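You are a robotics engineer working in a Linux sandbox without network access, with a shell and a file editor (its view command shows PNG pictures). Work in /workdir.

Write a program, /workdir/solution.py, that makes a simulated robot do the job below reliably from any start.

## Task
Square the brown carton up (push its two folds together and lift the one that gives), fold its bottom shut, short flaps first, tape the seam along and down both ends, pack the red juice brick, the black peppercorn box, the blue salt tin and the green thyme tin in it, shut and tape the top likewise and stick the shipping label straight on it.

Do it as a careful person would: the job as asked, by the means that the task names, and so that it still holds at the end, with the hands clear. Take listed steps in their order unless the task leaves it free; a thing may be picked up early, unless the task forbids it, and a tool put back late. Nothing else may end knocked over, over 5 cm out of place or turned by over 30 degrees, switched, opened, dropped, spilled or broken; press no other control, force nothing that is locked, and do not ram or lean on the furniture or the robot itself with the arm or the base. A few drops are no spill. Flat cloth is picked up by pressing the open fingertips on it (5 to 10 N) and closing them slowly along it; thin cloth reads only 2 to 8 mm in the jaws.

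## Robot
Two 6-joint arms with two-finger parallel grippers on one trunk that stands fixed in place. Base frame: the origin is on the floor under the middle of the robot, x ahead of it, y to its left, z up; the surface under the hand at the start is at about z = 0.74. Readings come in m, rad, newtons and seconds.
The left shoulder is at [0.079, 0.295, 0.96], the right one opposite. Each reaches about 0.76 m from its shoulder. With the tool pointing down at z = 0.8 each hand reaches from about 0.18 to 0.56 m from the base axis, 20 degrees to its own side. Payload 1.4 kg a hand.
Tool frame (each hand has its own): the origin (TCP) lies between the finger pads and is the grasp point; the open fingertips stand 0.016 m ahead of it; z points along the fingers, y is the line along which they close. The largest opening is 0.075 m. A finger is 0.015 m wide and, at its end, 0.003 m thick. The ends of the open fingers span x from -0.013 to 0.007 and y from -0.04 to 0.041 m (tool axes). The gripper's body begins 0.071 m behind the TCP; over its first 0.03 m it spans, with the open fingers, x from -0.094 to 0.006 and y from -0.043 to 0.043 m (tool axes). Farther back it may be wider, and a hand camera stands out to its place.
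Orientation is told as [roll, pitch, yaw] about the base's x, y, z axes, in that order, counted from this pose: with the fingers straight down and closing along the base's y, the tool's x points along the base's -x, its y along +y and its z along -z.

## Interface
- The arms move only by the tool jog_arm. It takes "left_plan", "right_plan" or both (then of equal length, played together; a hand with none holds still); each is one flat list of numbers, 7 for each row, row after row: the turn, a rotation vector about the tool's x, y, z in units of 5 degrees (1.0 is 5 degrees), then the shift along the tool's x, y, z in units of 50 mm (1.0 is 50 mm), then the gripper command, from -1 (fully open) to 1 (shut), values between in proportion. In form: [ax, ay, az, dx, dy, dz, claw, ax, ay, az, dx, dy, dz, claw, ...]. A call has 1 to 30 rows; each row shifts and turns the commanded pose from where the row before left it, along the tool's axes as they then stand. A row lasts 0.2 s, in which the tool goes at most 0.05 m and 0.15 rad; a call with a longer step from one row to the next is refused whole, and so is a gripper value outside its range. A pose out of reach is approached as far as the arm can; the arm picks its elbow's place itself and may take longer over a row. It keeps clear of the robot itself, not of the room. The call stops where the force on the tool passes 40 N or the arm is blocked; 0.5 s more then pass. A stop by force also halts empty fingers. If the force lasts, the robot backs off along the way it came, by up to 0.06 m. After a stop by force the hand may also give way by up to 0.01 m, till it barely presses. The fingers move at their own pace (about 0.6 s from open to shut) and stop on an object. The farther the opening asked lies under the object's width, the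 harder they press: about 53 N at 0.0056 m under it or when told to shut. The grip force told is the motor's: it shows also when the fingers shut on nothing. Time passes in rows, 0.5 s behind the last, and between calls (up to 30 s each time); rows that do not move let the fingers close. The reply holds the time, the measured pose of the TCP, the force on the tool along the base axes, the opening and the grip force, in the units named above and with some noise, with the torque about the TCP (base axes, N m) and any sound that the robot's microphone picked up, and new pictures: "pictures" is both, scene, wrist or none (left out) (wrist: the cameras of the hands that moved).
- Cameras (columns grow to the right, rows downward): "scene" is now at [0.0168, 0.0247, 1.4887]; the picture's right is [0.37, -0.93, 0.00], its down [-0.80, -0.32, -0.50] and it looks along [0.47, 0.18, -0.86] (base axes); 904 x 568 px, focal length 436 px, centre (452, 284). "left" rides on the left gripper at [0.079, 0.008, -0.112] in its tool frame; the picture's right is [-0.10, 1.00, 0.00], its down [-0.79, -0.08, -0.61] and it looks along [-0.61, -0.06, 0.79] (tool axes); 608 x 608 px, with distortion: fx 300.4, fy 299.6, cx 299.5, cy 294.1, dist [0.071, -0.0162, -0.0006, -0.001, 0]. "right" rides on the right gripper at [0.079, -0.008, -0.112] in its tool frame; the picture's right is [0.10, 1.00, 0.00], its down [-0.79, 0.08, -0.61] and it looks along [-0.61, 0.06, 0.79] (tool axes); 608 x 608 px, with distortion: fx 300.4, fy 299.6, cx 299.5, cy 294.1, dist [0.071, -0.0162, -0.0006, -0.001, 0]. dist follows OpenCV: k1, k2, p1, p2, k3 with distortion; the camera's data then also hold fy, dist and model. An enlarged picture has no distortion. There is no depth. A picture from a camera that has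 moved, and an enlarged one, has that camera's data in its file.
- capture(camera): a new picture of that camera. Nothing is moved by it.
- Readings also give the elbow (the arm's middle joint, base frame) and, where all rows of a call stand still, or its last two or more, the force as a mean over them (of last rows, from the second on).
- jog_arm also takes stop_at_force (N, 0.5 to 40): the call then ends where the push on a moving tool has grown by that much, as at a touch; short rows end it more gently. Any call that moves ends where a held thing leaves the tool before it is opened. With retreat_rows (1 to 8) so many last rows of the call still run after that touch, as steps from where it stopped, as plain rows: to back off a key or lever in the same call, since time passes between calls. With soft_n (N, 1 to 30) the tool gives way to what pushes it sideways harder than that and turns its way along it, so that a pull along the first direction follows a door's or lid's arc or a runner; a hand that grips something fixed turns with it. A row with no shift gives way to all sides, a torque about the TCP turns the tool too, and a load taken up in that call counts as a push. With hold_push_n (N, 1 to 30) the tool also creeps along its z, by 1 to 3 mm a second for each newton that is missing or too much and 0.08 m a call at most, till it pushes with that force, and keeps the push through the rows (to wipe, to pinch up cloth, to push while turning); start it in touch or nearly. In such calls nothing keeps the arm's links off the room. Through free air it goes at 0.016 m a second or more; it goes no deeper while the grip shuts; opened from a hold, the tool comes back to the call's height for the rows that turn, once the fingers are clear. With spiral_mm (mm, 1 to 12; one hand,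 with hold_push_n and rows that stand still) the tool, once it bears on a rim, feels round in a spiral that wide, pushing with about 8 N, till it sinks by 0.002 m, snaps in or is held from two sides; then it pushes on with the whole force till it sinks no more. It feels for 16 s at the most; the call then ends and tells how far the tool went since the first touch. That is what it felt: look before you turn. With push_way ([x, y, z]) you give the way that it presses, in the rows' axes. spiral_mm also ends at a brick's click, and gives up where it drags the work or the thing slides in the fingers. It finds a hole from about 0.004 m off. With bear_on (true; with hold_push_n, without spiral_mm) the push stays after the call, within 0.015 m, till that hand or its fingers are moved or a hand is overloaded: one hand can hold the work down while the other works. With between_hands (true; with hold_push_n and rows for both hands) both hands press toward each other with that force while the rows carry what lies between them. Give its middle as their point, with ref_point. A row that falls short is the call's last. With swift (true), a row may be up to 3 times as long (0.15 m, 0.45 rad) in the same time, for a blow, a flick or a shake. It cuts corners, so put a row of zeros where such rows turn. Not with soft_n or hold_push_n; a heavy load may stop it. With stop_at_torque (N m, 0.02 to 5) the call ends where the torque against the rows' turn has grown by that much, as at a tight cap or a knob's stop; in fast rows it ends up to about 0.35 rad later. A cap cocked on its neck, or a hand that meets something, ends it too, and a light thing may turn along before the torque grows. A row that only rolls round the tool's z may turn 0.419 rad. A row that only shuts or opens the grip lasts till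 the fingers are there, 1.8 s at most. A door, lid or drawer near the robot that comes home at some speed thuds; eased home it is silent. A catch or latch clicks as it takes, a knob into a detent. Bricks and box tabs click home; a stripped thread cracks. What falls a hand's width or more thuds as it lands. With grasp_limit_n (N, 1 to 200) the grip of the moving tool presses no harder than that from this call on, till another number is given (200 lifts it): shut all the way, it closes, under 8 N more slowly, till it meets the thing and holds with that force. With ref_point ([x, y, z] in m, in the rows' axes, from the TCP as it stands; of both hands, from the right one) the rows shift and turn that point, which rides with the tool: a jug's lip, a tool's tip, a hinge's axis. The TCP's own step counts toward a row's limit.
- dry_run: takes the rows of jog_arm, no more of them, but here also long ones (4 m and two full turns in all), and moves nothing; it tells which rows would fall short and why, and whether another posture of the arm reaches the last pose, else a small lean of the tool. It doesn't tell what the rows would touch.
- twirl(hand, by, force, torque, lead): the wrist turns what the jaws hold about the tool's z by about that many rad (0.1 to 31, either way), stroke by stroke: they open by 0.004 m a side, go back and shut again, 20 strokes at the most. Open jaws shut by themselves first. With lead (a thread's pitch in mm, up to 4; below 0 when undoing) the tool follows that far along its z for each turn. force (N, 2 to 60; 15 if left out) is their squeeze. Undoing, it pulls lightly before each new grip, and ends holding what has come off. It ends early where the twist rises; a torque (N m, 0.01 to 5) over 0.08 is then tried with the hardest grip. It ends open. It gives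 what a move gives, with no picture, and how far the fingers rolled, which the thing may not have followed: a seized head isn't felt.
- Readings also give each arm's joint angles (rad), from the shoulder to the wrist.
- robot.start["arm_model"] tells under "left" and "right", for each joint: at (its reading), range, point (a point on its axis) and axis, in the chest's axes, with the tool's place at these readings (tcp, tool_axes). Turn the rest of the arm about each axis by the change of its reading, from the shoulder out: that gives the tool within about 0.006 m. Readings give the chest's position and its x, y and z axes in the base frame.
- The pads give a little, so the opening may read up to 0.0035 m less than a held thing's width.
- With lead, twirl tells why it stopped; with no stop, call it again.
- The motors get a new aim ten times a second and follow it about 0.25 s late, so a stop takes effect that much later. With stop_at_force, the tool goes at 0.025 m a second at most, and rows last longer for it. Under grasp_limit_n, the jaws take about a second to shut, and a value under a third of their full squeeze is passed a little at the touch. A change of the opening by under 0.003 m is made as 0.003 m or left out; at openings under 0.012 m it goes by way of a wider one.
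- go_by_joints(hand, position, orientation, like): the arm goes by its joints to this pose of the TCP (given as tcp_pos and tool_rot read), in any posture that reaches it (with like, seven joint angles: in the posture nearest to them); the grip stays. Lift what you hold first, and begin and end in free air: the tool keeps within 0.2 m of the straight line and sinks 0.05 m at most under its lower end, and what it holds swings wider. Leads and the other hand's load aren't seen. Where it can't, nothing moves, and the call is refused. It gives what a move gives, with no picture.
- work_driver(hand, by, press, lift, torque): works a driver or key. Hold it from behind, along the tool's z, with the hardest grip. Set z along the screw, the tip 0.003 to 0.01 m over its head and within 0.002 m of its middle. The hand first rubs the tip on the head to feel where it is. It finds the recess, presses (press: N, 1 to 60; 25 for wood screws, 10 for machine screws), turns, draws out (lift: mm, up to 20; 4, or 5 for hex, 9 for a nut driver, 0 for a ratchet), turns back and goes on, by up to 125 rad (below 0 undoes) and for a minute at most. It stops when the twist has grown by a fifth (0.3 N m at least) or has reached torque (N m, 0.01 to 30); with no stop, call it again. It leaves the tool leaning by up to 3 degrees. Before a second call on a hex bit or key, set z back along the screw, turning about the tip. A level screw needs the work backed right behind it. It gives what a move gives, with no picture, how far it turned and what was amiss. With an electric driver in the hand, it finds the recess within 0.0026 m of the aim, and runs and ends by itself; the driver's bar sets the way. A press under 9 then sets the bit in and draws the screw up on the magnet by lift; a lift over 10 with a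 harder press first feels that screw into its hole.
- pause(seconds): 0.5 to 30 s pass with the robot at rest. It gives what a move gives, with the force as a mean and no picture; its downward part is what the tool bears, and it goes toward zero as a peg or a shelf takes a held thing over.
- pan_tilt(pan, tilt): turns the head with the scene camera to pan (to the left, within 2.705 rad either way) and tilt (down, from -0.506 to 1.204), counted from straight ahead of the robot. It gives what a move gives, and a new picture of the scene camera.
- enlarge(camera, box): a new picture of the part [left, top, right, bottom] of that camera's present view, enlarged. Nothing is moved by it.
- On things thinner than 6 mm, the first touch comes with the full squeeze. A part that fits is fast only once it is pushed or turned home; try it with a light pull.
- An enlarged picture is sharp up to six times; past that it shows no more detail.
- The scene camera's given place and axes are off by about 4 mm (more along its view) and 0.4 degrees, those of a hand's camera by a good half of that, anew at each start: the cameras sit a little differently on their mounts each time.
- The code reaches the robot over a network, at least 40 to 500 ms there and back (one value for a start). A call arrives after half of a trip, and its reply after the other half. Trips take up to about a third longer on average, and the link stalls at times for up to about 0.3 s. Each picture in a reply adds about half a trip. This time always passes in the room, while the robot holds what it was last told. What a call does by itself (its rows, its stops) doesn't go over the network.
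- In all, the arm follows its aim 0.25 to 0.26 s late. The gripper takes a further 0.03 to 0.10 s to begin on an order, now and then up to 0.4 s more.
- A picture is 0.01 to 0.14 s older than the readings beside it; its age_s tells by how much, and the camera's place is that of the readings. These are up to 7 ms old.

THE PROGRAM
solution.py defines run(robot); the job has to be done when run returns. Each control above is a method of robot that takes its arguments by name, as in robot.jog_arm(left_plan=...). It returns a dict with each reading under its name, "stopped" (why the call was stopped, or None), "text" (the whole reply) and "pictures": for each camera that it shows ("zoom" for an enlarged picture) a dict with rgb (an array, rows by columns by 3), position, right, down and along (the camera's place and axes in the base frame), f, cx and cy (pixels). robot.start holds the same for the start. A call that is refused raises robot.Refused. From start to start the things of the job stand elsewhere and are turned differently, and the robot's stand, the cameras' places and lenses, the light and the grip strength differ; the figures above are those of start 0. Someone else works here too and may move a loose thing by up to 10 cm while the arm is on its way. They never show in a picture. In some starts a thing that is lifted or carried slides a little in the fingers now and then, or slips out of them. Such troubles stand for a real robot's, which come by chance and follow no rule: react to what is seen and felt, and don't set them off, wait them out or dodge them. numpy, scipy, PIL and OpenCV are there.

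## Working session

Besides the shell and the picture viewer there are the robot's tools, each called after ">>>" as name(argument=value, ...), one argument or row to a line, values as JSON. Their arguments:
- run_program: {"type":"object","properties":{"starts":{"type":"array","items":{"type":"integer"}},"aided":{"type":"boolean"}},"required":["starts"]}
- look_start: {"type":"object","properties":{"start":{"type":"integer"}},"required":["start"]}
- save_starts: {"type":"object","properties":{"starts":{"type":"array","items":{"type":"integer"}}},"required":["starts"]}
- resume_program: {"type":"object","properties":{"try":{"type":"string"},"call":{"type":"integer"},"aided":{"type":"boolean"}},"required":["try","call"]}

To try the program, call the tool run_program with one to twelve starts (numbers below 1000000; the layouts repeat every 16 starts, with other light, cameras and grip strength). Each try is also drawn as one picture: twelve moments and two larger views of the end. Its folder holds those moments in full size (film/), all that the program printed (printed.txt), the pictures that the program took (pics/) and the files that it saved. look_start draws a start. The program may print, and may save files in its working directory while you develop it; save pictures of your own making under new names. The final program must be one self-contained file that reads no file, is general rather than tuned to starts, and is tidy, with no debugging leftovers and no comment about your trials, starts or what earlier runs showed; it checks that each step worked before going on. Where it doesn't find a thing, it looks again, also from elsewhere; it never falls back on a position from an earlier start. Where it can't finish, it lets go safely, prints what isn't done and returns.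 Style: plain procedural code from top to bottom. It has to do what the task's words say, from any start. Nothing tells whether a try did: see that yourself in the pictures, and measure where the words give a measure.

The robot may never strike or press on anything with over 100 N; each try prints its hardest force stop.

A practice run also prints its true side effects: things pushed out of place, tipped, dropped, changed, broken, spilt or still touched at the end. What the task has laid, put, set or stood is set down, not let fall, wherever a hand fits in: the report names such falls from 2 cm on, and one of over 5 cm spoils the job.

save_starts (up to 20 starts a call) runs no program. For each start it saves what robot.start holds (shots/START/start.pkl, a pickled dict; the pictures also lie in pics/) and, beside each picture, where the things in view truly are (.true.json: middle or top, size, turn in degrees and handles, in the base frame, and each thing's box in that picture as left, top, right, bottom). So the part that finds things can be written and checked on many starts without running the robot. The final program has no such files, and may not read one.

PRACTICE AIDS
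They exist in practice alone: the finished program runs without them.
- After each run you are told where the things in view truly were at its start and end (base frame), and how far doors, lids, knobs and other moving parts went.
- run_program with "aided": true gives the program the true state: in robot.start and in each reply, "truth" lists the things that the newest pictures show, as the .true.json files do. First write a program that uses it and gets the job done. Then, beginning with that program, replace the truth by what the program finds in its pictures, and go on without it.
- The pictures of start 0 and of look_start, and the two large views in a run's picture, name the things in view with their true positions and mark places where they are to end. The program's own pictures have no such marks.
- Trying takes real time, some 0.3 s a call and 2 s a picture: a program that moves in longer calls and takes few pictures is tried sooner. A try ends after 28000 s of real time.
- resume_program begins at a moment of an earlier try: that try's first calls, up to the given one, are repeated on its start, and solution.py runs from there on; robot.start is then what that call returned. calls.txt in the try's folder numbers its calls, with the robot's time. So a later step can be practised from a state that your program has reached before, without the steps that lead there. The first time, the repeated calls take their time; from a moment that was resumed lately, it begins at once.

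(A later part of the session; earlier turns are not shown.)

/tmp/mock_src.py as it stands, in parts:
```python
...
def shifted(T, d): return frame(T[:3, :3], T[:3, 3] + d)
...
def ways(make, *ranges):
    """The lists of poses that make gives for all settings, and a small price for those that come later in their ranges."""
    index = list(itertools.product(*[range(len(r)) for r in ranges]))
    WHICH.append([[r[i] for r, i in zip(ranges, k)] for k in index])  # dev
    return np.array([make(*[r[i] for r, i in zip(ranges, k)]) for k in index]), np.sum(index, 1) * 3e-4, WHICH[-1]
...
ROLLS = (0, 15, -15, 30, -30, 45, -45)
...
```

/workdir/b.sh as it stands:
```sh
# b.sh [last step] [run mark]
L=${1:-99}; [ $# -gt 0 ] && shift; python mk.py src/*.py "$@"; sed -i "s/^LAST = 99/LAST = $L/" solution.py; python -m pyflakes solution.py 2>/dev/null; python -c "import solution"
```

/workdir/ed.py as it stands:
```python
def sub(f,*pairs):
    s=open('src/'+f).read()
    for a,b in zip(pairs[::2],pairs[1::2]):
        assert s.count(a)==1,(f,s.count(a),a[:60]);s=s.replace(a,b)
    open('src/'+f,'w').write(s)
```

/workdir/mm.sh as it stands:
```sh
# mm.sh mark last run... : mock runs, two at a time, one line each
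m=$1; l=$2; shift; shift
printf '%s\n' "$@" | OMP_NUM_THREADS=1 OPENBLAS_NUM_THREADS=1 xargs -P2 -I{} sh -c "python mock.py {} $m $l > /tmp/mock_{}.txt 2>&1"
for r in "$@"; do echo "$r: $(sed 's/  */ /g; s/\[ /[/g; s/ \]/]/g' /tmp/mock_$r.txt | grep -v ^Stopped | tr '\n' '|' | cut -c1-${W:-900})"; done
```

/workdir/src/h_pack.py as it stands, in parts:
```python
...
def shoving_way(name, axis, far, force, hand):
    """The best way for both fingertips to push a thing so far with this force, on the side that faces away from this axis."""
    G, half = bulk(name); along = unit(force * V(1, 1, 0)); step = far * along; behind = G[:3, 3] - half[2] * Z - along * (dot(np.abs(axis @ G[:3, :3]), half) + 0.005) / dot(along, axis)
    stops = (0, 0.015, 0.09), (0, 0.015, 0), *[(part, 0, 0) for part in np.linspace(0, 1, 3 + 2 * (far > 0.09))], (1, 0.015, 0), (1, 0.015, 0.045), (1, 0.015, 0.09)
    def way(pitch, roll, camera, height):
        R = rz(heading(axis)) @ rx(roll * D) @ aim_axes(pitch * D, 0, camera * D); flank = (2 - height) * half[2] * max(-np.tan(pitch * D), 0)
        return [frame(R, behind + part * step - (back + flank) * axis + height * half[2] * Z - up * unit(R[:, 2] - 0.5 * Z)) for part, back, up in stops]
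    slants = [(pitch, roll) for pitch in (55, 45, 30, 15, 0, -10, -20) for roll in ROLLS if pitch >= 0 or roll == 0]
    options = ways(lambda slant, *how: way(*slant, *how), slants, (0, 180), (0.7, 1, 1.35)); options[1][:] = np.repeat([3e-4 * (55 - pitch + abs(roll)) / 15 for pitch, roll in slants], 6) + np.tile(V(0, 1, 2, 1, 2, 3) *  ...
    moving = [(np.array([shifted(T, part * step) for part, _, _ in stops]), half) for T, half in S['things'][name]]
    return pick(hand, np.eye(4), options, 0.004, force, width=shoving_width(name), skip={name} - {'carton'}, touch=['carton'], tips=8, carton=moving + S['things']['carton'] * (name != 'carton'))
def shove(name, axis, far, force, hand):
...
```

```bash
cd /workdir && python - <<'E'
from ed import sub
s=open('src/h_pack.py').read()
a=s.index("    slants = "); b=s.index("    moving = [(np.array([shifted(T, part")
s=s[:a]+"""    options = ways(way, (55, 45, 30, 15, 0, -10, -20), ROLLS, (0, 180), (0.7, 1, 1.35))
    # Fingers that lean back and aside at once bear unevenly on the thing's upper edge, and turn it.
    options[1].reshape(7, 7, 2, 3)[5:, 1:] += 0.005
"""+s[b:]
s=s.replace("options, 0.004, force, width=shoving_width","options, 0.004, 0.9 * force, width=shoving_width")
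open('src/h_pack.py','w').write(s)
E
sh b.sh && cat mock.py | head -60 && time W=2500 sh mm.sh s1 1 118_start104 118_start120
```

```text
# mock.py run mark [last]: run the job from a mark with a perfect robot and no pictures
import sys,pickle,glob,re,time,numpy as np
from scipy.spatial.transform import Rotation as Rot
src=''.join(open(f).read() for f in sorted(glob.glob('src/*.py')))
src=re.sub(r"(?m)^( +)if (?!min\(r\[1\]).*: raise Failed\(.*$",r'\1pass',src)
G={'__name__':'sol'};exec(compile(src,'sol','exec'),G);S=G['S'];open('/tmp/mock_src.py','w').write(src)
s,t=pickle.loads(pickle.load(open(glob.glob('runs/'+sys.argv[1]+'*')[0]+'/marks.pkl','rb'))[sys.argv[2]]);S.update(s);S['taped']=s['taped'] if np.ndim(s.get('taped')) else np.array([s['step']>5,s['step']>9]);G['TR'].update(t)
for k,v in dict(apart=0.005,missed=[],busy=[]).items(): S.setdefault(k,v)
import os
LAY=os.environ.get('LAY') or {'111_start82':'2'}.get(sys.argv[1])
def put(n,x,y,t): G['set_thing'](n,G['frame'](G['rz'](t*np.pi/180),np.array([x,y,S['at'][n][2,3]])))
if LAY=='2': put('leaflet',0.478,-0.514,-46)
if LAY=='8':
    for n,p in zip(G['ITEMS'],((0.416,-0.086,83),(0.529,-0.017,0),(0.366,-0.004,0),(0.42,0.149,-50))): put(n,*p)
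V=len(sys.argv)>4;T0=[time.time()]
def P(*a):
    l=' '.join(map(str,a))
    if l.startswith('  chose'):
        if not V: return
    elif not re.match(('BEGIN|'*V+'TROUBLE|FAILED|UNREACH|DONE|  (opening|gun spot|move|tip|spot|item|shove|feeder|slot)'),l): return
    print(l.replace('np.float64','')[:170]+(' [%.0fs]'%(time.time()-T0[0]) if l[0] in 'BD' else ''),flush=True)
class Mock:
    class Refused(Exception): pass
    def __getattr__(self,n):
        def f(**kw):
            for h in ('left','right'):
                if h+'_plan' in kw:
                    rows=np.reshape(kw[h+'_plan'],(-1,7));assert np.linalg.norm(rows[:,:3],axis=1).max()*5*np.pi/180<=0.15 and np.linalg.norm(rows[:,3:6],axis=1).max()<=1,rows
            return dict(S['last'],t=S['last']['t']+1)
        return f
S['last']={'left_joint angles':[],'right_joint angles':[],'t':0,'text':'','stopped':None,'left_tcp_pos':0,'left_opening':0.003,'right_opening':0.003};S['robot']=Mock()
G['TRUE']={h:S['aim'][h] for h in S['aim']}
def bear(hand,T,force=0,point=0): return list(G['ik'](hand,np.reshape(T,(-1,4,4)))[0])
def measure(skew=1,flaps=1,hands=G['HANDS']):
    G['park'](*hands);S.pop('before',None);return True
def roll(H,into,step,goal,tilt,hold):
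    p=G['roller'](H);w=G['unit'](step);p=p+w*(goal-p@w);G['press_roller'](H,p,tilt(p),0*w,hold);S['heard']+='rip'*9
nop=lambda *a,**k:True
G.update(refine=lambda pics,c,b,T,*a:(T,1),P=P,joints=lambda h:S['aim'][h],bear=bear,measure=measure,roll=roll,**dict.fromkeys('locate check watch look close_up loc show gun lab mark label_lies report versus turn_head'.split(),nop),begin=nop,restore=lambda:S['step'],LAST=int(sys.argv[3]) if len(sys.argv)>3 else 99)
best0=G['best']
def best(*rated):
    r=[round(float(x[1]),1) for x in rated]
    if min(r)<0.5: print('   low',sys._getframe(1).f_code.co_name,r)
    return best0(*rated)
G['best']=best
G['opening']=lambda h:0.02
G.update(track=lambda:G['seam'](S['K']),land=lambda H,p,tilt,press,hold,aside=0:G['press_roller'](H,p,tilt,0*press,hold),tape_shows=nop,squared=nop,in_view=lambda *a:False)
def is_packed(name):
    G['park']();S['at'].pop(name,None);S['things'].pop(name,None);S['things']['packed']=list(S['packed'].values());return name in S['packed']
G['is_packed']=is_packed
def mark(name): pickle.dump(pickle.dumps(({k:v for k,v in S.items() if k not in('robot','last')},{})),open('/tmp/mark_%s_%s.pkl'%(LAY or sys.argv[1],name),'wb'))
G['mark']=mark
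if os.environ.get('FROM'): S.update(pickle.loads(pickle.load(open('/tmp/mark_%s_%s.pkl'%(LAY or sys.argv[1],os.environ['FROM']),'rb')))[0])
G['run'](S['robot'])
118_start104:  feeder [0.028 -0.4 0.] opening [0.42 -0.055] 24| item red juice brick right [0.414 -0.086] [0.185 -0.71] (-8, 0.5, 0) 0.9| item blue salt tin right [0.527 -0.018] [0.292 -0.78] (22, 0.5, 0) 1| item green thyme tin right [0.364 -0.004] [0.185 -0.569] (0, 0.5, 0) 0.53| item black peppercorn box left [0.418 0.149] [0.412 0.157] (0, 0.5, 0) 0.33| shove label right [0.02 -0.02 0.] 1.0| low shove [-0.2]| shove label right [-0.106 -0.106 0.] -0.2| low shove [0.1]| shove label right [-0.106 -0.106 0.] 0.1| low shove [0.4]| shove label right [-0.071 -0.071 0.] 0.4| opening [0.42 -0.055] 24 1 []| gun spot [-0.013 -0.554] -32 0.76 ready 0.8|DONE [54s]|
118_start120:  feeder [0.028 -0.4 0.] opening [0.42 -0.055] 24| item red juice brick right [0.414 -0.085] [0.203 -0.691] (-8, 0.5, 0) 0.91| item blue salt tin right [0.527 -0.017] [0.238 -0.797] (22, 0.5, 0) 1| item green thyme tin right [0.364 -0.003] [0.185 -0.568] (0, 0.5, 0) 0.53| item black peppercorn box left [0.418 0.15] [0.412 0.158] (0, 0.5, 0) 0.35| shove label right [0.02 -0.02 0.] 1.0| low shove [-0.2]| shove label right [-0.106 -0.106 0.] -0.2| low shove [0.1]| shove label right [-0.106 -0.106 0.] 0.1| low shove [0.4]| shove label right [-0.071 -0.071 0.] 0.4| opening [0.42 -0.055] 24 0.87 []| gun spot [0.024 -0.587] -39 0.97 ready 1.0|DONE [53s]|
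real	0m54.323s
user	1m41.209s
sys	0m5.029s
```

>>> run_program(
  starts=[152,153,168,169,184,185,146,162,140,141,142,143],
  aided=true,
)

```text
start 152: the program ran to its end; ended at 2825 s after 1331 calls; force stops 0; side effects: kc gun is still touched; picture: runs/119_start152/film.png
truly, at the start (base frame, m): brown carton middle [0.251, -0.18, 0.742], turned -135.0 degrees; red juice brick middle [0.415, -0.086, 0.758], turned 83.0 degrees; brown carton inside top [0.218, -0.147, 0.818], turned -135.0 degrees; black peppercorn box middle [0.42, 0.15, 0.755], turned -49.0 degrees; blue salt tin middle [0.529, -0.017, 0.76], turned 35.0 degrees; green thyme tin middle [0.366, -0.004, 0.759], turned -91.0 degrees; shipping label middle [0.495, -0.142, 0.815], turned -135.0 degrees; brown carton front top flap middle [0.316, -0.245, 0.742], turned to 0.0 degrees (shut 90.0, open 0.0); brown carton left top flap middle [0.334, -0.221, 0.748], turned to 0.0 degrees (shut 90.0, open 0.0); brown carton back top flap middle [0.21, -0.351, 0.751], turned to 0.0 degrees (shut 90.0, open 0.0); brown carton left wall middle [0.272, -0.159, 0.748], turned to 2.0 degrees (shut 90.0, open 0.0); brown carton back wall middle [0.145, -0.286, 0.751], turned to 178.0 degrees (shut 90.0, open 0.0); label feeder middle [0.513, -0.16, 0.777], turned -135.0 degrees; leaflet middle [0.455, -0.533, 0.873], turned -135.0 degrees; brown carton left bottom flap middle [0.21, -0.097, 0.748], turned to 0.0 degrees (shut 90.0, open 0.0); brown carton front bottom flap middle [0.186, -0.116, 0.742], turned to 0.0 degrees (shut 90.0, open 0.0)
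truly, at the end (base frame, m): brown carton middle [0.468, 0.023, 0.795], turned -26.0 degrees; black peppercorn box middle [0.415, -0.083, 0.762], turned -22.0 degrees; shipping label middle [0.258, -0.466, 0.816], turned -121.0 degrees; red tape gun middle [0.555, -0.108, 1.006], turned 45.0 degrees; brown carton right top flap middle [0.496, -0.077, 0.844], turned to 89.7 degrees (shut 90.0, open 0.0); brown carton back top flap middle [0.417, -0.081, 0.849], turned to 88.9 degrees (shut 90.0, open 0.0); brown carton front top flap middle [0.451, -0.011, 0.848], turned to 90.0 degrees (shut 90.0, open 0.0); brown carton right wall middle [0.53, -0.093, 0.795], turned to 89.5 degrees (shut 90.0, open 0.0); brown carton left top flap middle [0.373, -0.015, 0.844], turned to 89.7 degrees (shut 90.0, open 0.0); brown carton back wall middle [0.401, -0.115, 0.795], turned to 90.5 degrees (shut 90.0, open 0.0); brown carton front bottom flap middle [0.451, -0.011, 0.742], turned to 90.0 degrees (shut 90.0, open 0.0); brown carton left wall middle [0.338, 0.001, 0.795], turned to 89.5 degrees (shut 90.0, open 0.0)
truly, parts that move: brown carton front top flap turns from 90 (shut) to 0 (open) degrees: 0 at the start, -89.8 to 90.3 on the way, 90 at the end; brown carton left top flap turns from 90 (shut) to 0 (open) degrees: 0 at the start, -106.4 to 103.8 on the way, 89.7 at the end; brown carton back top flap turns from 90 (shut) to 0 (open) degrees: 0 at the start, -2.7 to 90.3 on the way, 88.9 at the end; brown carton left wall turns from 90 (shut) to 0 (open) degrees: 2 at the start, 2 to 135 on the way, 89.5 at the end; brown carton back wall turns from 90 (shut) to 0 (open) degrees: 178 at the start, 45 to 178 on the way, 90.5 at the end; brown carton left bottom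 flap turns from 90 (shut) to 0 (open) degrees: 0 at the start, -7.4 to 99.5 on the way, 89.7 at the end; brown carton front bottom flap turns from 90 (shut) to 0 (open) degrees: 0 at the start, -2 to 90.3 on the way, 90 at the end; brown carton back bottom flap turns from 90 (shut) to 0 (open) degrees: 0 at the start, -88.3 to 90.3 on the way, 90 at the end
Stopped, as no free way for the right hand. Not done: taping the top, putting the gun back, putting the feeder back, sticking the label on.

start 153: the program ran to its end; ended at 1728 s after 1041 calls; force stops 0; side effects: none; picture: runs/119_start153/film.png
truly, at the start (base frame, m): brown carton middle [0.251, -0.18, 0.742], turned -135.0 degrees; red juice brick middle [0.53, 0.056, 0.758], turned -106.0 degrees; brown carton inside top [0.218, -0.147, 0.818], turned -135.0 degrees; black peppercorn box middle [0.285, 0.013, 0.755], turned 167.0 degrees; blue salt tin middle [0.408, 0.168, 0.76], turned 38.0 degrees; green thyme tin middle [0.431, -0.234, 0.759], turned 127.0 degrees; shipping label middle [0.495, -0.141, 0.815], turned -135.0 degrees; brown carton left top flap middle [0.334, -0.221, 0.748], turned to 0.0 degrees (shut 90.0, open 0.0); brown carton left bottom flap middle [0.21, -0.097, 0.748], turned to 0.0 degrees (shut 90.0, open 0.0); brown carton front top flap middle [0.316, -0.245, 0.742], turned to 0.0 degrees (shut 90.0, open 0.0); brown carton front bottom flap middle [0.186, -0.116, 0.742], turned to 0.0 degrees (shut 90.0, open 0.0); brown carton left wall middle [0.272, -0.159, 0.748], turned to 2.0 degrees (shut 90.0, open 0.0); brown carton back top flap middle [0.21, -0.351, 0.751], turned to 0.0 degrees (shut 90.0, open 0.0); label feeder middle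 [0.513, -0.16, 0.777], turned -135.0 degrees; brown carton back wall middle [0.145, -0.286, 0.751], turned to 178.0 degrees (shut 90.0, open 0.0); leaflet middle [0.455, -0.533, 0.873], turned -135.0 degrees
truly, at the end (base frame, m): brown carton middle [0.463, 0.021, 0.795], turned -25.0 degrees; red juice brick middle [0.393, 0.0, 0.79], turned -23.0 degrees; brown carton inside top [0.431, -0.049, 0.748], turned -25.0 degrees; black peppercorn box middle [0.368, -0.398, 0.755], turned 136.0 degrees; blue salt tin middle [0.221, -0.743, 0.76], turned -51.0 degrees; green thyme tin middle [0.205, -0.658, 0.759], turned 159.0 degrees; shipping label middle [0.228, -0.453, 0.815], turned -134.0 degrees; brown carton back top flap middle [0.398, -0.119, 0.886], turned to -1.1 degrees (shut 90.0, open 0.0); leaflet middle [0.454, -0.534, 0.873], turned -135.0 degrees; label feeder middle [0.247, -0.471, 0.777], turned -134.0 degrees
truly, parts that move: brown carton left top flap turns from 90 (shut) to 0 (open) degrees: 0 at the start, -106.8 to 0 on the way, -53.7 at the end; brown carton left bottom flap turns from 90 (shut) to 0 (open) degrees: 0 at the start, -0.9 to 97.7 on the way, 89.7 at the end; brown carton front top flap turns from 90 (shut) to 0 (open) degrees: 0 at the start, -91.8 to 2.8 on the way, -46 at the end; brown carton front bottom flap turns from 90 (shut) to 0 (open) degrees: 0 at the start, -5.2 to 90.3 on the way, 90 at the end; brown carton left wall turns from 90 (shut) to 0 (open) degrees: 2 at the start, 2 to 135 on the way, 89.7 at the end; brown carton back top flap turns from 90 (shut) to 0 (open) degrees: 0 at the start, -2.1 to 1.5 on the way, -1.1 at the end; brown carton back wall turns from 90 (shut) to 0 (open) degrees: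 178 at the start, 45 to 178 on the way, 90.3 at the end; brown carton back bottom flap turns from 90 (shut) to 0 (open) degrees: 0 at the start, -94.6 to 90.3 on the way, 90 at the end
Stopped, as the black peppercorn box does not get to the bottom. Not done: packing, folding the top, taping the top, putting the gun back, putting the feeder back, sticking the label on.

start 168: the program ran to its end; ended at 660 s after 356 calls; force stops 0; side effects: none; picture: runs/119_start168/film.png
truly, at the start (base frame, m): brown carton middle [0.251, -0.18, 0.742], turned -135.0 degrees; red juice brick middle [0.415, -0.086, 0.758], turned 83.0 degrees; brown carton inside top [0.218, -0.147, 0.818], turned -135.0 degrees; black peppercorn box middle [0.42, 0.15, 0.755], turned -49.0 degrees; blue salt tin middle [0.529, -0.017, 0.76], turned 35.0 degrees; green thyme tin middle [0.366, -0.004, 0.759], turned -91.0 degrees; shipping label middle [0.495, -0.141, 0.815], turned -135.0 degrees; brown carton left top flap middle [0.334, -0.221, 0.748], turned to 0.0 degrees (shut 90.0, open 0.0); brown carton front top flap middle [0.316, -0.245, 0.742], turned to 0.0 degrees (shut 90.0, open 0.0); brown carton left wall middle [0.272, -0.159, 0.748], turned to 2.0 degrees (shut 90.0, open 0.0); brown carton back top flap middle [0.21, -0.351, 0.751], turned to 0.0 degrees (shut 90.0, open 0.0); brown carton left bottom flap middle [0.21, -0.097, 0.748], turned to 0.0 degrees (shut 90.0, open 0.0); brown carton back wall middle [0.145, -0.286, 0.751], turned to 178.0 degrees (shut 90.0, open 0.0); brown carton front bottom flap middle [0.186, -0.116, 0.742], turned to 0.0 degrees (shut 90.0, open 0.0); label feeder middle [0.513, -0.16, 0.777], turned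 -135.0 degrees; brown carton back bottom flap middle [0.08, -0.222, 0.751], turned to 0.0 degrees (shut 90.0, open 0.0)
truly, at the end (base frame, m): red juice brick middle [0.188, -0.534, 0.758], turned -27.0 degrees; brown carton inside top [0.218, -0.147, 0.818], turned -135.0 degrees; black peppercorn box middle [0.167, -0.762, 0.755], turned 138.0 degrees; blue salt tin middle [0.271, -0.758, 0.76], turned -30.0 degrees; green thyme tin middle [0.203, -0.692, 0.759], turned -161.0 degrees; shipping label middle [0.226, -0.57, 0.74], turned 136.0 degrees; leaflet middle [0.455, -0.533, 0.873], turned -135.0 degrees; brown carton back top flap middle [0.21, -0.351, 0.751], turned to 0.0 degrees (shut 90.0, open 0.0); brown carton front top flap middle [0.316, -0.245, 0.742], turned to 0.0 degrees (shut 90.0, open 0.0); brown carton left top flap middle [0.334, -0.221, 0.748], turned to 0.0 degrees (shut 90.0, open 0.0); brown carton back wall middle [0.145, -0.286, 0.751], turned to 178.0 degrees (shut 90.0, open 0.0)
truly, parts that move: brown carton left top flap turns from 90 (shut) to 0 (open) degrees: 0 at the start, 0 to 0 on the way, 0 at the end; brown carton front top flap turns from 90 (shut) to 0 (open) degrees: 0 at the start, 0 to 0 on the way, 0 at the end; brown carton left wall turns from 90 (shut) to 0 (open) degrees: 2 at the start, 2 to 2 on the way, 2 at the end; brown carton back top flap turns from 90 (shut) to 0 (open) degrees: 0 at the start, 0 to 0 on the way, 0 at the end; brown carton left bottom flap turns from 90 (shut) to 0 (open) degrees: 0 at the start, 0 to 0 on the way, 0 at the end; brown carton back wall turns from 90 (shut) to 0 (open) degrees: 178 at the start, 178 to 178 on the way, 178 at the end; brown carton front bottom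 flap turns from 90 (shut) to 0 (open) degrees: 0 at the start, 0 to 0 on the way, 0 at the end; brown carton back bottom flap turns from 90 (shut) to 0 (open) degrees: 0 at the start, 0 to 0 on the way, 0 at the end
Stopped, as the label is not to be seen. Not done: making room, squaring the carton up, standing it bottom up, folding the bottom, taping the bottom, turning the carton over, packing, folding the top, taping the top, putting the gun back, putting the feeder back, sticking the label on.

start 169: the program ran to its end; ended at 2103 s after 1310 calls; force stops 1, the hardest at 40 N; side effects: none; picture: runs/119_start169/film.png
truly, at the start (base frame, m): brown carton middle [0.251, -0.18, 0.742], turned -135.0 degrees; red juice brick middle [0.53, 0.056, 0.758], turned -106.0 degrees; brown carton inside top [0.218, -0.147, 0.818], turned -135.0 degrees; black peppercorn box middle [0.285, 0.013, 0.755], turned 167.0 degrees; blue salt tin middle [0.408, 0.167, 0.76], turned 38.0 degrees; green thyme tin middle [0.431, -0.234, 0.759], turned 127.0 degrees; shipping label middle [0.495, -0.142, 0.815], turned -135.0 degrees; brown carton left bottom flap middle [0.21, -0.097, 0.748], turned to 0.0 degrees (shut 90.0, open 0.0); brown carton left top flap middle [0.334, -0.221, 0.748], turned to 0.0 degrees (shut 90.0, open 0.0); brown carton front top flap middle [0.316, -0.245, 0.742], turned to 0.0 degrees (shut 90.0, open 0.0); brown carton front bottom flap middle [0.186, -0.116, 0.742], turned to 0.0 degrees (shut 90.0, open 0.0); brown carton left wall middle [0.272, -0.159, 0.748], turned to 2.0 degrees (shut 90.0, open 0.0); brown carton back top flap middle [0.21, -0.351, 0.751], turned to 0.0 degrees (shut 90.0, open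 0.0); brown carton back wall middle [0.145, -0.286, 0.751], turned to 178.0 degrees (shut 90.0, open 0.0); label feeder middle [0.513, -0.16, 0.777], turned -135.0 degrees; brown carton back bottom flap middle [0.08, -0.222, 0.751], turned to 0.0 degrees (shut 90.0, open 0.0)
truly, at the end (base frame, m): brown carton middle [0.492, 0.116, 0.795], turned -35.0 degrees; brown carton inside top [0.447, 0.053, 0.748], turned -35.0 degrees; black peppercorn box middle [0.387, 0.053, 0.762], turned 145.0 degrees; green thyme tin middle [0.434, 0.02, 0.764], turned 133.0 degrees; shipping label middle [0.471, 0.071, 0.85], turned -124.0 degrees; leaflet middle [0.455, -0.533, 0.873], turned -135.0 degrees
truly, parts that move: brown carton left bottom flap turns from 90 (shut) to 0 (open) degrees: 0 at the start, 0 to 96.3 on the way, 89.7 at the end; brown carton left top flap turns from 90 (shut) to 0 (open) degrees: 0 at the start, -107.9 to 103.8 on the way, 89.9 at the end; brown carton front top flap turns from 90 (shut) to 0 (open) degrees: 0 at the start, -92.7 to 90.3 on the way, 90.2 at the end; brown carton front bottom flap turns from 90 (shut) to 0 (open) degrees: 0 at the start, -6.2 to 90.3 on the way, 90 at the end; brown carton left wall turns from 90 (shut) to 0 (open) degrees: 2 at the start, 2 to 135 on the way, 89.8 at the end; brown carton back top flap turns from 90 (shut) to 0 (open) degrees: 0 at the start, -1.2 to 90.3 on the way, 90.2 at the end; brown carton back wall turns from 90 (shut) to 0 (open) degrees: 178 at the start, 45 to 178 on the way, 90.2 at the end; brown carton back bottom flap turns from 90 (shut) to 0 (open) degrees: 0 at the start, -94.6 to 90.3 on the way, 90 at the end
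Stopped, as the hands cannot reach that. Not done: sticking the label on.

start 184: the program ran to its end; ended at 2376 s after 1355 calls; force stops 0; side effects: none; picture: runs/119_start184/film.png
truly, at the start (base frame, m): brown carton middle [0.251, -0.18, 0.742], turned -135.0 degrees; red juice brick middle [0.415, -0.086, 0.758], turned 83.0 degrees; brown carton inside top [0.218, -0.147, 0.818], turned -135.0 degrees; black peppercorn box middle [0.42, 0.15, 0.755], turned -49.0 degrees; blue salt tin middle [0.529, -0.017, 0.76], turned 35.0 degrees; green thyme tin middle [0.366, -0.004, 0.759], turned -91.0 degrees; shipping label middle [0.495, -0.141, 0.815], turned -135.0 degrees; brown carton left top flap middle [0.334, -0.221, 0.748], turned to 0.0 degrees (shut 90.0, open 0.0); brown carton front top flap middle [0.316, -0.245, 0.742], turned to 0.0 degrees (shut 90.0, open 0.0); brown carton left wall middle [0.272, -0.159, 0.748], turned to 2.0 degrees (shut 90.0, open 0.0); brown carton back top flap middle [0.21, -0.351, 0.751], turned to 0.0 degrees (shut 90.0, open 0.0); brown carton back wall middle [0.145, -0.286, 0.751], turned to 178.0 degrees (shut 90.0, open 0.0); brown carton left bottom flap middle [0.21, -0.097, 0.748], turned to 0.0 degrees (shut 90.0, open 0.0); brown carton front bottom flap middle [0.186, -0.116, 0.742], turned to 0.0 degrees (shut 90.0, open 0.0); label feeder middle [0.513, -0.16, 0.777], turned -135.0 degrees; brown carton back bottom flap middle [0.08, -0.222, 0.751], turned to 0.0 degrees (shut 90.0, open 0.0)
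truly, at the end (base frame, m): brown carton middle [0.477, 0.098, 0.795], turned -30.0 degrees; brown carton inside top [0.439, 0.031, 0.748], turned -30.0 degrees; black peppercorn box middle [0.383, 0.021, 0.762], turned -30.0 degrees; shipping label middle [0.461, 0.055, 0.85], turned -117.0 degrees; leaflet middle [0.464, -0.531, 0.873], turned -134.0 degrees
truly, parts that move: brown carton left top flap turns from 90 (shut) to 0 (open) degrees: 0 at the start, -108 to 103.6 on the way, 89.9 at the end; brown carton front top flap turns from 90 (shut) to 0 (open) degrees: 0 at the start, -91.8 to 90.3 on the way, 90.2 at the end; brown carton left wall turns from 90 (shut) to 0 (open) degrees: 2 at the start, 2 to 135 on the way, 89.7 at the end; brown carton back top flap turns from 90 (shut) to 0 (open) degrees: 0 at the start, -3.2 to 90.3 on the way, 90.2 at the end; brown carton back wall turns from 90 (shut) to 0 (open) degrees: 178 at the start, 45 to 178 on the way, 90.3 at the end; brown carton left bottom flap turns from 90 (shut) to 0 (open) degrees: 0 at the start, -0.9 to 100.2 on the way, 89.7 at the end; brown carton front bottom flap turns from 90 (shut) to 0 (open) degrees: 0 at the start, -3.8 to 90.3 on the way, 90 at the end; brown carton back bottom flap turns from 90 (shut) to 0 (open) degrees: 0 at the start, -88.8 to 90.3 on the way, 90 at the end

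start 185: the program ran to its end; ended at 846 s after 417 calls; force stops 0; side effects: none; picture: runs/119_start185/film.png
truly, at the start (base frame, m): brown carton middle [0.251, -0.18, 0.742], turned -135.0 degrees; red juice brick middle [0.53, 0.056, 0.758], turned -106.0 degrees; brown carton inside top [0.218, -0.147, 0.818], turned -135.0 degrees; black peppercorn box middle [0.285, 0.013, 0.755], turned 167.0 degrees; blue salt tin middle [0.408, 0.167, 0.76], turned 38.0 degrees; green thyme tin middle [0.431, -0.234, 0.759], turned 127.0 degrees; shipping label middle [0.495, -0.142, 0.815], turned -135.0 degrees; brown carton left top flap middle [0.334, -0.221, 0.748], turned to 0.0 degrees (shut 90.0, open 0.0); brown carton front top flap middle [0.316, -0.245, 0.742], turned to 0.0 degrees (shut 90.0, open 0.0); brown carton left wall middle [0.272, -0.159, 0.748], turned to 2.0 degrees (shut 90.0, open 0.0); brown carton back top flap middle [0.21, -0.351, 0.751], turned to 0.0 degrees (shut 90.0, open 0.0); brown carton back wall middle [0.145, -0.286, 0.751], turned to 178.0 degrees (shut 90.0, open 0.0); brown carton left bottom flap middle [0.21, -0.097, 0.748], turned to 0.0 degrees (shut 90.0, open 0.0); brown carton front bottom flap middle [0.186, -0.116, 0.742], turned to 0.0 degrees (shut 90.0, open 0.0); label feeder middle [0.513, -0.16, 0.777], turned -135.0 degrees; brown carton back bottom flap middle [0.08, -0.222, 0.751], turned to 0.0 degrees (shut 90.0, open 0.0)
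truly, at the end (base frame, m): brown carton middle [0.251, -0.18, 0.742], turned -135.0 degrees; red juice brick middle [0.128, -0.732, 0.758], turned 86.0 degrees; brown carton inside top [0.218, -0.147, 0.818], turned -135.0 degrees; black peppercorn box middle [0.167, -0.585, 0.755], turned 111.0 degrees; blue salt tin middle [0.204, -0.699, 0.76], turned -50.0 degrees; green thyme tin middle [0.254, -0.784, 0.759], turned -81.0 degrees; shipping label middle [0.247, -0.46, 0.815], turned -123.0 degrees; label feeder middle [0.269, -0.474, 0.777], turned -123.0 degrees; leaflet middle [0.455, -0.533, 0.873], turned -135.0 degrees; brown carton back top flap middle [0.21, -0.351, 0.751], turned to 0.0 degrees (shut 90.0, open 0.0); brown carton front top flap middle [0.316, -0.245, 0.742], turned to 0.0 degrees (shut 90.0, open 0.0); brown carton left top flap middle [0.334, -0.221, 0.748], turned to 0.0 degrees (shut 90.0, open 0.0); brown carton back wall middle [0.145, -0.286, 0.751], turned to 178.0 degrees (shut 90.0, open 0.0)
truly, parts that move: brown carton left top flap turns from 90 (shut) to 0 (open) degrees: 0 at the start, 0 to 0 on the way, 0 at the end; brown carton front top flap turns from 90 (shut) to 0 (open) degrees: 0 at the start, 0 to 0 on the way, 0 at the end; brown carton left wall turns from 90 (shut) to 0 (open) degrees: 2 at the start, 2 to 2 on the way, 2 at the end; brown carton back top flap turns from 90 (shut) to 0 (open) degrees: 0 at the start, 0 to 0 on the way, 0 at the end; brown carton back wall turns from 90 (shut) to 0 (open) degrees: 178 at the start, 178 to 178 on the way, 178 at the end; brown carton left bottom flap turns from 90 (shut) to 0 (open) degrees: 0 at the start, 0 to 0 on the way, 0 at the end; brown carton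 front bottom flap turns from 90 (shut) to 0 (open) degrees: 0 at the start, 0 to 0 on the way, 0 at the end; brown carton back bottom flap turns from 90 (shut) to 0 (open) degrees: 0 at the start, 0 to 0 on the way, 0 at the end
Stopped, as the gun is not to be seen. Not done: making room, squaring the carton up, standing it bottom up, folding the bottom, taping the bottom, turning the carton over, packing, folding the top, taping the top, putting the gun back, putting the feeder back, sticking the label on.

start 146: the program ran to its end; ended at 2065 s after 1097 calls; force stops 0; side effects: none; picture: runs/119_start146/film.png
truly, at the start (base frame, m): brown carton middle [0.368, -0.245, 0.742], turned -166.0 degrees; red juice brick middle [0.421, -0.031, 0.758], turned -65.0 degrees; brown carton inside top [0.357, -0.199, 0.818], turned -166.0 degrees; black peppercorn box middle [0.576, -0.089, 0.755], turned -54.0 degrees; blue salt tin middle [0.504, -0.121, 0.76], turned 34.0 degrees; green thyme tin middle [0.653, -0.038, 0.759], turned 104.0 degrees; shipping label middle [0.627, -0.218, 0.815], turned -128.0 degrees; brown carton back wall middle [0.222, -0.28, 0.751], turned to 178.0 degrees (shut 90.0, open 0.0); brown carton front bottom flap middle [0.346, -0.156, 0.742], turned to 0.0 degrees (shut 90.0, open 0.0); brown carton left bottom flap middle [0.376, -0.153, 0.748], turned to 0.0 degrees (shut 90.0, open 0.0); brown carton back top flap middle [0.243, -0.369, 0.751], turned to 0.0 degrees (shut 90.0, open 0.0); brown carton back bottom flap middle [0.2, -0.191, 0.751], turned to 0.0 degrees (shut 90.0, open 0.0); brown carton left wall middle [0.397, -0.238, 0.748], turned to 2.0 degrees (shut 90.0, open 0.0); brown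 carton front top flap middle [0.389, -0.334, 0.742], turned to 0.0 degrees (shut 90.0, open 0.0); brown carton right bottom flap middle [0.172, -0.202, 0.744], turned to -0.0 degrees (shut 90.0, open 0.0); brown carton left top flap middle [0.417, -0.323, 0.748], turned to 0.0 degrees (shut 90.0, open 0.0)
truly, at the end (base frame, m): brown carton middle [0.445, -0.104, 0.795], turned -30.0 degrees; blue salt tin middle [0.453, -0.161, 0.767], turned -22.0 degrees; shipping label middle [0.433, -0.151, 0.85], turned -120.0 degrees; brown carton back top flap middle [0.387, -0.204, 0.848], turned to 90.2 degrees (shut 90.0, open 0.0); brown carton right top flap middle [0.466, -0.205, 0.844], turned to 89.9 degrees (shut 90.0, open 0.0); brown carton back wall middle [0.368, -0.237, 0.795], turned to 90.2 degrees (shut 90.0, open 0.0); brown carton left top flap middle [0.347, -0.136, 0.844], turned to 89.9 degrees (shut 90.0, open 0.0); brown carton front top flap middle [0.426, -0.137, 0.848], turned to 90.2 degrees (shut 90.0, open 0.0); brown carton right wall middle [0.499, -0.224, 0.795], turned to 89.8 degrees (shut 90.0, open 0.0); brown carton left wall middle [0.314, -0.116, 0.795], turned to 89.8 degrees (shut 90.0, open 0.0); red tape gun middle [0.16, -0.555, 0.769], turned -43.0 degrees; brown carton back bottom flap middle [0.387, -0.204, 0.742], turned to 90.0 degrees (shut 90.0, open 0.0); leaflet middle [0.539, -0.583, 0.873], turned -138.0 degrees
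truly, parts that move: brown carton back wall turns from 90 (shut) to 0 (open) degrees: 178 at the start, 45 to 178 on the way, 90.2 at the end; brown carton front bottom flap turns from 90 (shut) to 0 (open) degrees: 0 at the start, -2.7 to 90.3 on the way, 90 at the end; brown carton left bottom flap turns from 90 (shut) to 0 (open) degrees: 0 at the start, -11 to 99.7 on the way, 89.7 at the end; brown carton back top flap turns from 90 (shut) to 0 (open) degrees: 0 at the start, -1.9 to 90.3 on the way, 90.2 at the end; brown carton back bottom flap turns from 90 (shut) to 0 (open) degrees: 0 at the start, -88.4 to 90.3 on the way, 90 at the end; brown carton left wall turns from 90 (shut) to 0 (open) degrees: 2 at the start, 2 to 135 on the way, 89.8 at the end; brown carton front top flap turns from 90 (shut) to 0 (open) degrees: 0 at the start, -94.9 to 90.3 on the way, 90.2 at the end; brown carton right bottom flap turns from 90 (shut) to 0 (open) degrees: -0 at the start, -0.1 to 93.4 on the way, 89.7 at the end

start 162: the program ran to its end; ended at 430 s after 237 calls; force stops 0; side effects: none; picture: runs/119_start162/film.png
truly, at the start (base frame, m): brown carton middle [0.368, -0.245, 0.742], turned -166.0 degrees; red juice brick middle [0.421, -0.031, 0.758], turned -65.0 degrees; brown carton inside top [0.357, -0.199, 0.818], turned -166.0 degrees; black peppercorn box middle [0.576, -0.089, 0.755], turned -54.0 degrees; blue salt tin middle [0.504, -0.121, 0.76], turned 34.0 degrees; green thyme tin middle [0.653, -0.038, 0.759], turned 104.0 degrees; shipping label middle [0.627, -0.218, 0.815], turned -128.0 degrees; brown carton front bottom flap middle [0.346, -0.156, 0.742], turned to 0.0 degrees (shut 90.0, open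 0.0); brown carton left bottom flap middle [0.376, -0.153, 0.748], turned to 0.0 degrees (shut 90.0, open 0.0); brown carton left wall middle [0.397, -0.238, 0.748], turned to 2.0 degrees (shut 90.0, open 0.0); brown carton back wall middle [0.222, -0.28, 0.751], turned to 178.0 degrees (shut 90.0, open 0.0); brown carton back bottom flap middle [0.2, -0.191, 0.751], turned to 0.0 degrees (shut 90.0, open 0.0); brown carton left top flap middle [0.417, -0.323, 0.748], turned to 0.0 degrees (shut 90.0, open 0.0); brown carton front top flap middle [0.389, -0.334, 0.742], turned to 0.0 degrees (shut 90.0, open 0.0); brown carton back top flap middle [0.243, -0.369, 0.751], turned to 0.0 degrees (shut 90.0, open 0.0); brown carton right bottom flap middle [0.172, -0.202, 0.744], turned to -0.0 degrees (shut 90.0, open 0.0)
truly, at the end (base frame, m): brown carton middle [0.368, -0.245, 0.742], turned -166.0 degrees; red juice brick middle [0.323, -0.53, 0.758], turned -76.0 degrees; brown carton inside top [0.357, -0.199, 0.818], turned -166.0 degrees; black peppercorn box middle [0.095, -0.621, 0.755], turned -35.0 degrees; blue salt tin middle [0.27, -0.763, 0.76], turned 8.0 degrees; shipping label middle [0.627, -0.218, 0.815], turned -128.0 degrees; brown carton back top flap middle [0.243, -0.369, 0.751], turned to 0.0 degrees (shut 90.0, open 0.0); brown carton back wall middle [0.222, -0.28, 0.751], turned to 178.0 degrees (shut 90.0, open 0.0); brown carton front top flap middle [0.389, -0.334, 0.742], turned to 0.0 degrees (shut 90.0, open 0.0); brown carton left top flap middle [0.417, -0.323, 0.748], turned to 0.0 degrees (shut 90.0, open 0.0); brown carton left wall middle [0.397, -0.238, 0.748], turned to 2.0 degrees (shut 90.0, open 0.0); red tape gun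 middle [0.162, -0.557, 0.769], turned -44.0 degrees; leaflet middle [0.539, -0.583, 0.873], turned -138.0 degrees
truly, parts that move: brown carton front bottom flap turns from 90 (shut) to 0 (open) degrees: 0 at the start, 0 to 0 on the way, 0 at the end; brown carton left bottom flap turns from 90 (shut) to 0 (open) degrees: 0 at the start, 0 to 0 on the way, 0 at the end; brown carton left wall turns from 90 (shut) to 0 (open) degrees: 2 at the start, 2 to 2 on the way, 2 at the end; brown carton back wall turns from 90 (shut) to 0 (open) degrees: 178 at the start, 178 to 178 on the way, 178 at the end; brown carton back bottom flap turns from 90 (shut) to 0 (open) degrees: 0 at the start, 0 to 0 on the way, 0 at the end; brown carton left top flap turns from 90 (shut) to 0 (open) degrees: 0 at the start, 0 to 0 on the way, 0 at the end; brown carton front top flap turns from 90 (shut) to 0 (open) degrees: 0 at the start, 0 to 0 on the way, 0 at the end; brown carton back top flap turns from 90 (shut) to 0 (open) degrees: 0 at the start, 0 to 0 on the way, 0 at the end
Stopped, as the black peppercorn box cannot be made out. Not done: making room, squaring the carton up, standing it bottom up, folding the bottom, taping the bottom, turning the carton over, packing, folding the top, taping the top, putting the gun back, putting the feeder back, sticking the label on.

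start 140: the program ran to its end; ended at 1418 s after 909 calls; force stops 0; side effects: none; picture: runs/119_start140/film.png
truly, at the start (base frame, m): brown carton middle [0.452, 0.05, 0.742], turned -108.0 degrees; red juice brick middle [0.296, 0.224, 0.758], turned -56.0 degrees; brown carton inside top [0.408, 0.065, 0.818], turned -108.0 degrees; black peppercorn box middle [0.304, 0.352, 0.755], turned -86.0 degrees; blue salt tin middle [0.446, 0.219, 0.76], turned 30.0 degrees; green thyme tin middle [0.404, 0.384, 0.759], turned -115.0 degrees; shipping label middle [0.531, 0.364, 0.815], turned -115.0 degrees; brown carton back bottom flap middle [0.318, -0.063, 0.751], turned to 0.0 degrees (shut 90.0, open 0.0); brown carton front bottom flap middle [0.366, 0.079, 0.742], turned to 0.0 degrees (shut 90.0, open 0.0); brown carton left bottom flap middle [0.379, 0.106, 0.748], turned to 0.0 degrees (shut 90.0, open 0.0); brown carton back wall middle [0.405, -0.092, 0.751], turned to 178.0 degrees (shut 90.0, open 0.0); label feeder middle [0.554, 0.353, 0.777], turned -115.0 degrees; brown carton left wall middle [0.462, 0.079, 0.748], turned to 2.0 degrees (shut 90.0, open 0.0); brown carton back top flap middle [0.492, -0.121, 0.751], turned to 0.0 degrees (shut 90.0, open 0.0); brown carton front top flap middle [0.539, 0.021, 0.742], turned to 0.0 degrees (shut 90.0, open 0.0); brown carton left top flap middle [0.545, 0.051, 0.748], turned to 0.0 degrees (shut 90.0, open 0.0)
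truly, at the end (base frame, m): brown carton middle [0.487, 0.026, 0.795], turned -36.0 degrees; black peppercorn box middle [0.387, -0.039, 0.762], turned 132.0 degrees; green thyme tin middle [0.441, -0.079, 0.765], turned -139.0 degrees; shipping label middle [0.461, -0.013, 0.85], turned -129.0 degrees; purple shallot pot middle [0.3, -0.52, 0.76], turned 90.0 degrees; red tape gun middle [0.425, -0.304, 0.769], turned 12.0 degrees; blue thyme pot middle [0.375, -0.52, 0.76], turned 90.0 degrees; label feeder middle [0.554, 0.353, 0.777], turned -115.0 degrees
truly, parts that move: brown carton back bottom flap turns from 90 (shut) to 0 (open) degrees: 0 at the start, -86.2 to 90.3 on the way, 90 at the end; brown carton front bottom flap turns from 90 (shut) to 0 (open) degrees: 0 at the start, -1.2 to 90.3 on the way, 90 at the end; brown carton left bottom flap turns from 90 (shut) to 0 (open) degrees: 0 at the start, -0.2 to 106.3 on the way, 89.7 at the end; brown carton back wall turns from 90 (shut) to 0 (open) degrees: 178 at the start, 45 to 178 on the way, 91.7 at the end; brown carton left wall turns from 90 (shut) to 0 (open) degrees: 2 at the start, 2 to 135 on the way, 88.3 at the end; brown carton back top flap turns from 90 (shut) to 0 (open) degrees: 0 at the start, -1.4 to 90.3 on the way, 90.3 at the end; brown carton front top flap turns from 90 (shut) to 0 (open) degrees: 0 at the start, -94.3 to 90.3 on the way, 90.3 at the end; brown carton left top flap turns from 90 (shut) to 0 (open) degrees: 0 at the start, -112.6 to 108.9 on the way, 89.9 at the end

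start 141: the program ran to its end; ended at 1834 s after 1055 calls; force stops 2, the hardest at 40 N; side effects: none; picture: runs/119_start141/film.png
truly, at the start (base frame, m): brown carton middle [0.393, -0.04, 0.742], turned -73.0 degrees; red juice brick middle [0.337, 0.263, 0.758], turned -95.0 degrees; brown carton inside top [0.348, -0.054, 0.818], turned -73.0 degrees; black peppercorn box middle [0.447, 0.246, 0.755], turned -175.0 degrees; blue salt tin middle [0.377, 0.166, 0.76], turned 11.0 degrees; green thyme tin middle [0.439, 0.327, 0.759], turned -46.0 degrees; shipping label middle [0.55, 0.195, 0.815], turned -100.0 degrees; brown carton front bottom flap middle [0.306, -0.066, 0.742], turned to 0.0 degrees (shut 90.0, open 0.0); brown carton left bottom flap middle [0.301, -0.036, 0.748], turned to 0.0 degrees (shut 90.0, open 0.0); brown carton left wall middle [0.385, -0.011, 0.748], turned to 2.0 degrees (shut 90.0, open 0.0); brown carton back bottom flap middle [0.349, -0.21, 0.751], turned to 0.0 degrees (shut 90.0, open 0.0); brown carton back wall middle [0.436, -0.184, 0.751], turned to 178.0 degrees (shut 90.0, open 0.0); brown carton left top flap middle [0.469, 0.013, 0.748], turned to 0.0 degrees (shut 90.0, open 0.0); brown carton front top flap middle [0.481, -0.014, 0.742], turned to 0.0 degrees (shut 90.0, open 0.0); label feeder middle [0.576, 0.19, 0.777], turned -100.0 degrees; brown carton back top flap middle [0.524, -0.158, 0.751], turned to 0.0 degrees (shut 90.0, open 0.0)
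truly, at the end (base frame, m): brown carton middle [0.401, -0.112, 0.795], turned 155.0 degrees; green thyme tin middle [0.426, -0.077, 0.764], turned -80.0 degrees; shipping label middle [0.459, -0.022, 0.85], turned -114.0 degrees; red tape gun middle [0.417, -0.393, 0.769], turned 16.0 degrees; brown carton front top flap middle [0.417, -0.077, 0.848], turned to 90.2 degrees (shut 90.0, open 0.0); purple shallot pot middle [0.3, -0.57, 0.76], turned 90.0 degrees; blue thyme pot middle [0.375, -0.57, 0.76], turned 90.0 degrees
truly, parts that move: brown carton front bottom flap turns from 90 (shut) to 0 (open) degrees: 0 at the start, -2.6 to 90.3 on the way, 90 at the end; brown carton left bottom flap turns from 90 (shut) to 0 (open) degrees: 0 at the start, -0.1 to 103.5 on the way, 89.7 at the end; brown carton left wall turns from 90 (shut) to 0 (open) degrees: 2 at the start, 2 to 135 on the way, 89.7 at the end; brown carton back bottom flap turns from 90 (shut) to 0 (open) degrees: 0 at the start, -90.7 to 90.3 on the way, 90 at the end; brown carton back wall turns from 90 (shut) to 0 (open) degrees: 178 at the start, 45 to 178 on the way, 90.3 at the end; brown carton left top flap turns from 90 (shut) to 0 (open) degrees: 0 at the start, -4.4 to 94.9 on the way, 89.9 at the end; brown carton front top flap turns from 90 (shut) to 0 (open) degrees: 0 at the start, -1.4 to 90.3 on the way, 90.2 at the end; brown carton back top flap turns from 90 (shut) to 0 (open) degrees: 0 at the start, -93.2 to 90.3 on the way, 90.2 at the end

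start 142: the program ran to its end; ended at 1444 s after 957 calls; force stops 0; side effects: none; picture: runs/119_start142/film.png
truly, at the start (base frame, m): red juice brick middle [0.379, 0.316, 0.758], turned 0.0 degrees; brown carton inside top [0.46, 0.004, 0.818], turned -91.0 degrees; black peppercorn box middle [0.57, 0.315, 0.755], turned -3.0 degrees; blue salt tin middle [0.445, 0.171, 0.76], turned -84.0 degrees; green thyme tin middle [0.563, 0.219, 0.759], turned -60.0 degrees; shipping label middle [0.651, 0.18, 0.815], turned -87.0 degrees; brown carton back bottom flap middle [0.414, -0.146, 0.751], turned to 0.0 degrees (shut 90.0, open 0.0); brown carton front bottom flap middle [0.416, 0.004, 0.742], turned to 0.0 degrees (shut 90.0, open 0.0); brown carton left bottom flap middle [0.42, 0.034, 0.748], turned to 0.0 degrees (shut 90.0, open 0.0); brown carton right bottom flap middle [0.418, -0.176, 0.744], turned to -0.0 degrees (shut 90.0, open 0.0); brown carton back wall middle [0.506, -0.147, 0.751], turned to 178.0 degrees (shut 90.0, open 0.0); brown carton left wall middle [0.508, 0.033, 0.748], turned to 2.0 degrees (shut 90.0, open 0.0); brown carton back top flap middle [0.597, -0.148, 0.751], turned to 0.0 degrees (shut 90.0, open 0.0); brown carton front top flap middle [0.599, 0.002, 0.742], turned to 0.0 degrees (shut 90.0, open 0.0); brown carton left top flap middle [0.595, 0.032, 0.748], turned to 0.0 degrees (shut 90.0, open 0.0); label feeder middle [0.677, 0.181, 0.777], turned -87.0 degrees
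truly, at the end (base frame, m): brown carton middle [0.472, 0.063, 0.795], turned -27.0 degrees; black peppercorn box middle [0.381, -0.018, 0.762], turned -28.0 degrees; green thyme tin middle [0.413, 0.037, 0.802], turned -64.0 degrees; shipping label middle [0.467, 0.015, 0.85], turned -116.0 degrees; purple shallot pot middle [0.4, -0.57, 0.76], turned 90.0 degrees
truly, parts that move: brown carton back bottom flap turns from 90 (shut) to 0 (open) degrees: 0 at the start, -87.8 to 90.3 on the way, 90 at the end; brown carton front bottom flap turns from 90 (shut) to 0 (open) degrees: 0 at the start, -1.2 to 90.3 on the way, 90 at the end; brown carton left bottom flap turns from 90 (shut) to 0 (open) degrees: 0 at the start, -0.8 to 107.3 on the way, 89.7 at the end; brown carton right bottom flap turns from 90 (shut) to 0 (open) degrees: -0 at the start, -0.1 to 100.6 on the way, 89.7 at the end; brown carton back wall turns from 90 (shut) to 0 (open) degrees: 178 at the start, 45 to 178 on the way, 92.5 at the end; brown carton left wall turns from 90 (shut) to 0 (open) degrees: 2 at the start, 2 to 135 on the way, 87.5 at the end; brown carton back top flap turns from 90 (shut) to 0 (open) degrees: 0 at the start, -1.5 to 90.3 on the way, 90.2 at the end; brown carton front top flap turns from 90 (shut) to 0 (open) degrees: 0 at the start, -92.9 to 90.3 on the way, 90.2 at the end

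start 143: the program ran to its end; ended at 1435 s after 899 calls; force stops 0; side effects: none; picture: runs/119_start143/film.png
truly, at the start (base frame, m): brown carton middle [0.521, 0.04, 0.742], turned -93.0 degrees; red juice brick middle [0.347, 0.281, 0.758], turned 82.0 degrees; brown carton inside top [0.474, 0.043, 0.818], turned -93.0 degrees; black peppercorn box middle [0.457, 0.31, 0.755], turned 103.0 degrees; blue salt tin middle [0.431, 0.206, 0.76], turned -78.0 degrees; green thyme tin middle [0.441, 0.4, 0.759], turned 178.0 degrees; shipping label middle [0.578, 0.312, 0.815], turned -73.0 degrees; brown carton back bottom flap middle [0.421, -0.104, 0.751], turned to 0.0 degrees (shut 90.0, open 0.0); brown carton right bottom flap middle [0.424, -0.135, 0.744], turned to -0.0 degrees (shut 90.0, open 0.0); brown carton front bottom flap middle [0.43, 0.045, 0.742], turned to 0.0 degrees (shut 90.0, open 0.0); brown carton left bottom flap middle [0.435, 0.075, 0.748], turned to 0.0 degrees (shut 90.0, open 0.0); label feeder middle [0.602, 0.32, 0.777], turned -73.0 degrees; brown carton back wall middle [0.513, -0.109, 0.751], turned to 178.0 degrees (shut 90.0, open 0.0); brown carton left wall middle [0.522, 0.07, 0.748], turned to 2.0 degrees (shut 90.0, open 0.0); red tape gun middle [0.481, -0.286, 0.769], turned 12.0 degrees; brown carton back top flap middle [0.604, -0.114, 0.751], turned to 0.0 degrees (shut 90.0, open 0.0)
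truly, at the end (base frame, m): brown carton middle [0.416, -0.09, 0.795], turned 153.0 degrees; green thyme tin middle [0.47, -0.063, 0.766], turned 152.0 degrees; shipping label middle [0.475, 0.002, 0.85], turned -117.0 degrees; purple shallot pot middle [0.35, -0.52, 0.76], turned 90.0 degrees; blue thyme pot middle [0.425, -0.52, 0.76], turned 90.0 degrees; red tape gun middle [0.477, -0.289, 0.769], turned 12.0 degrees
truly, parts that move: brown carton back bottom flap turns from 90 (shut) to 0 (open) degrees: 0 at the start, -87.1 to 90.3 on the way, 90 at the end; brown carton right bottom flap turns from 90 (shut) to 0 (open) degrees: -0 at the start, -0.1 to 97.5 on the way, 89.7 at the end; brown carton front bottom flap turns from 90 (shut) to 0 (open) degrees: 0 at the start, -2.1 to 90.3 on the way, 90 at the end; brown carton left bottom flap turns from 90 (shut) to 0 (open) degrees: 0 at the start, -0.2 to 104.8 on the way, 89.7 at the end; brown carton back wall turns from 90 (shut) to 0 (open) degrees: 178 at the start, 45 to 178 on the way, 92.6 at the end; brown carton left wall turns from 90 (shut) to 0 (open) degrees: 2 at the start, 2 to 135 on the way, 87.4 at the end; brown carton back top flap turns from 90 (shut) to 0 (open) degrees: 0 at the start, -87 to 90.3 on the way, 90.2 at the end; brown carton front top flap turns from 90 (shut) to 0 (open) degrees: 0 at the start, 0 to 90.3 on the way, 90.2 at the end
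```

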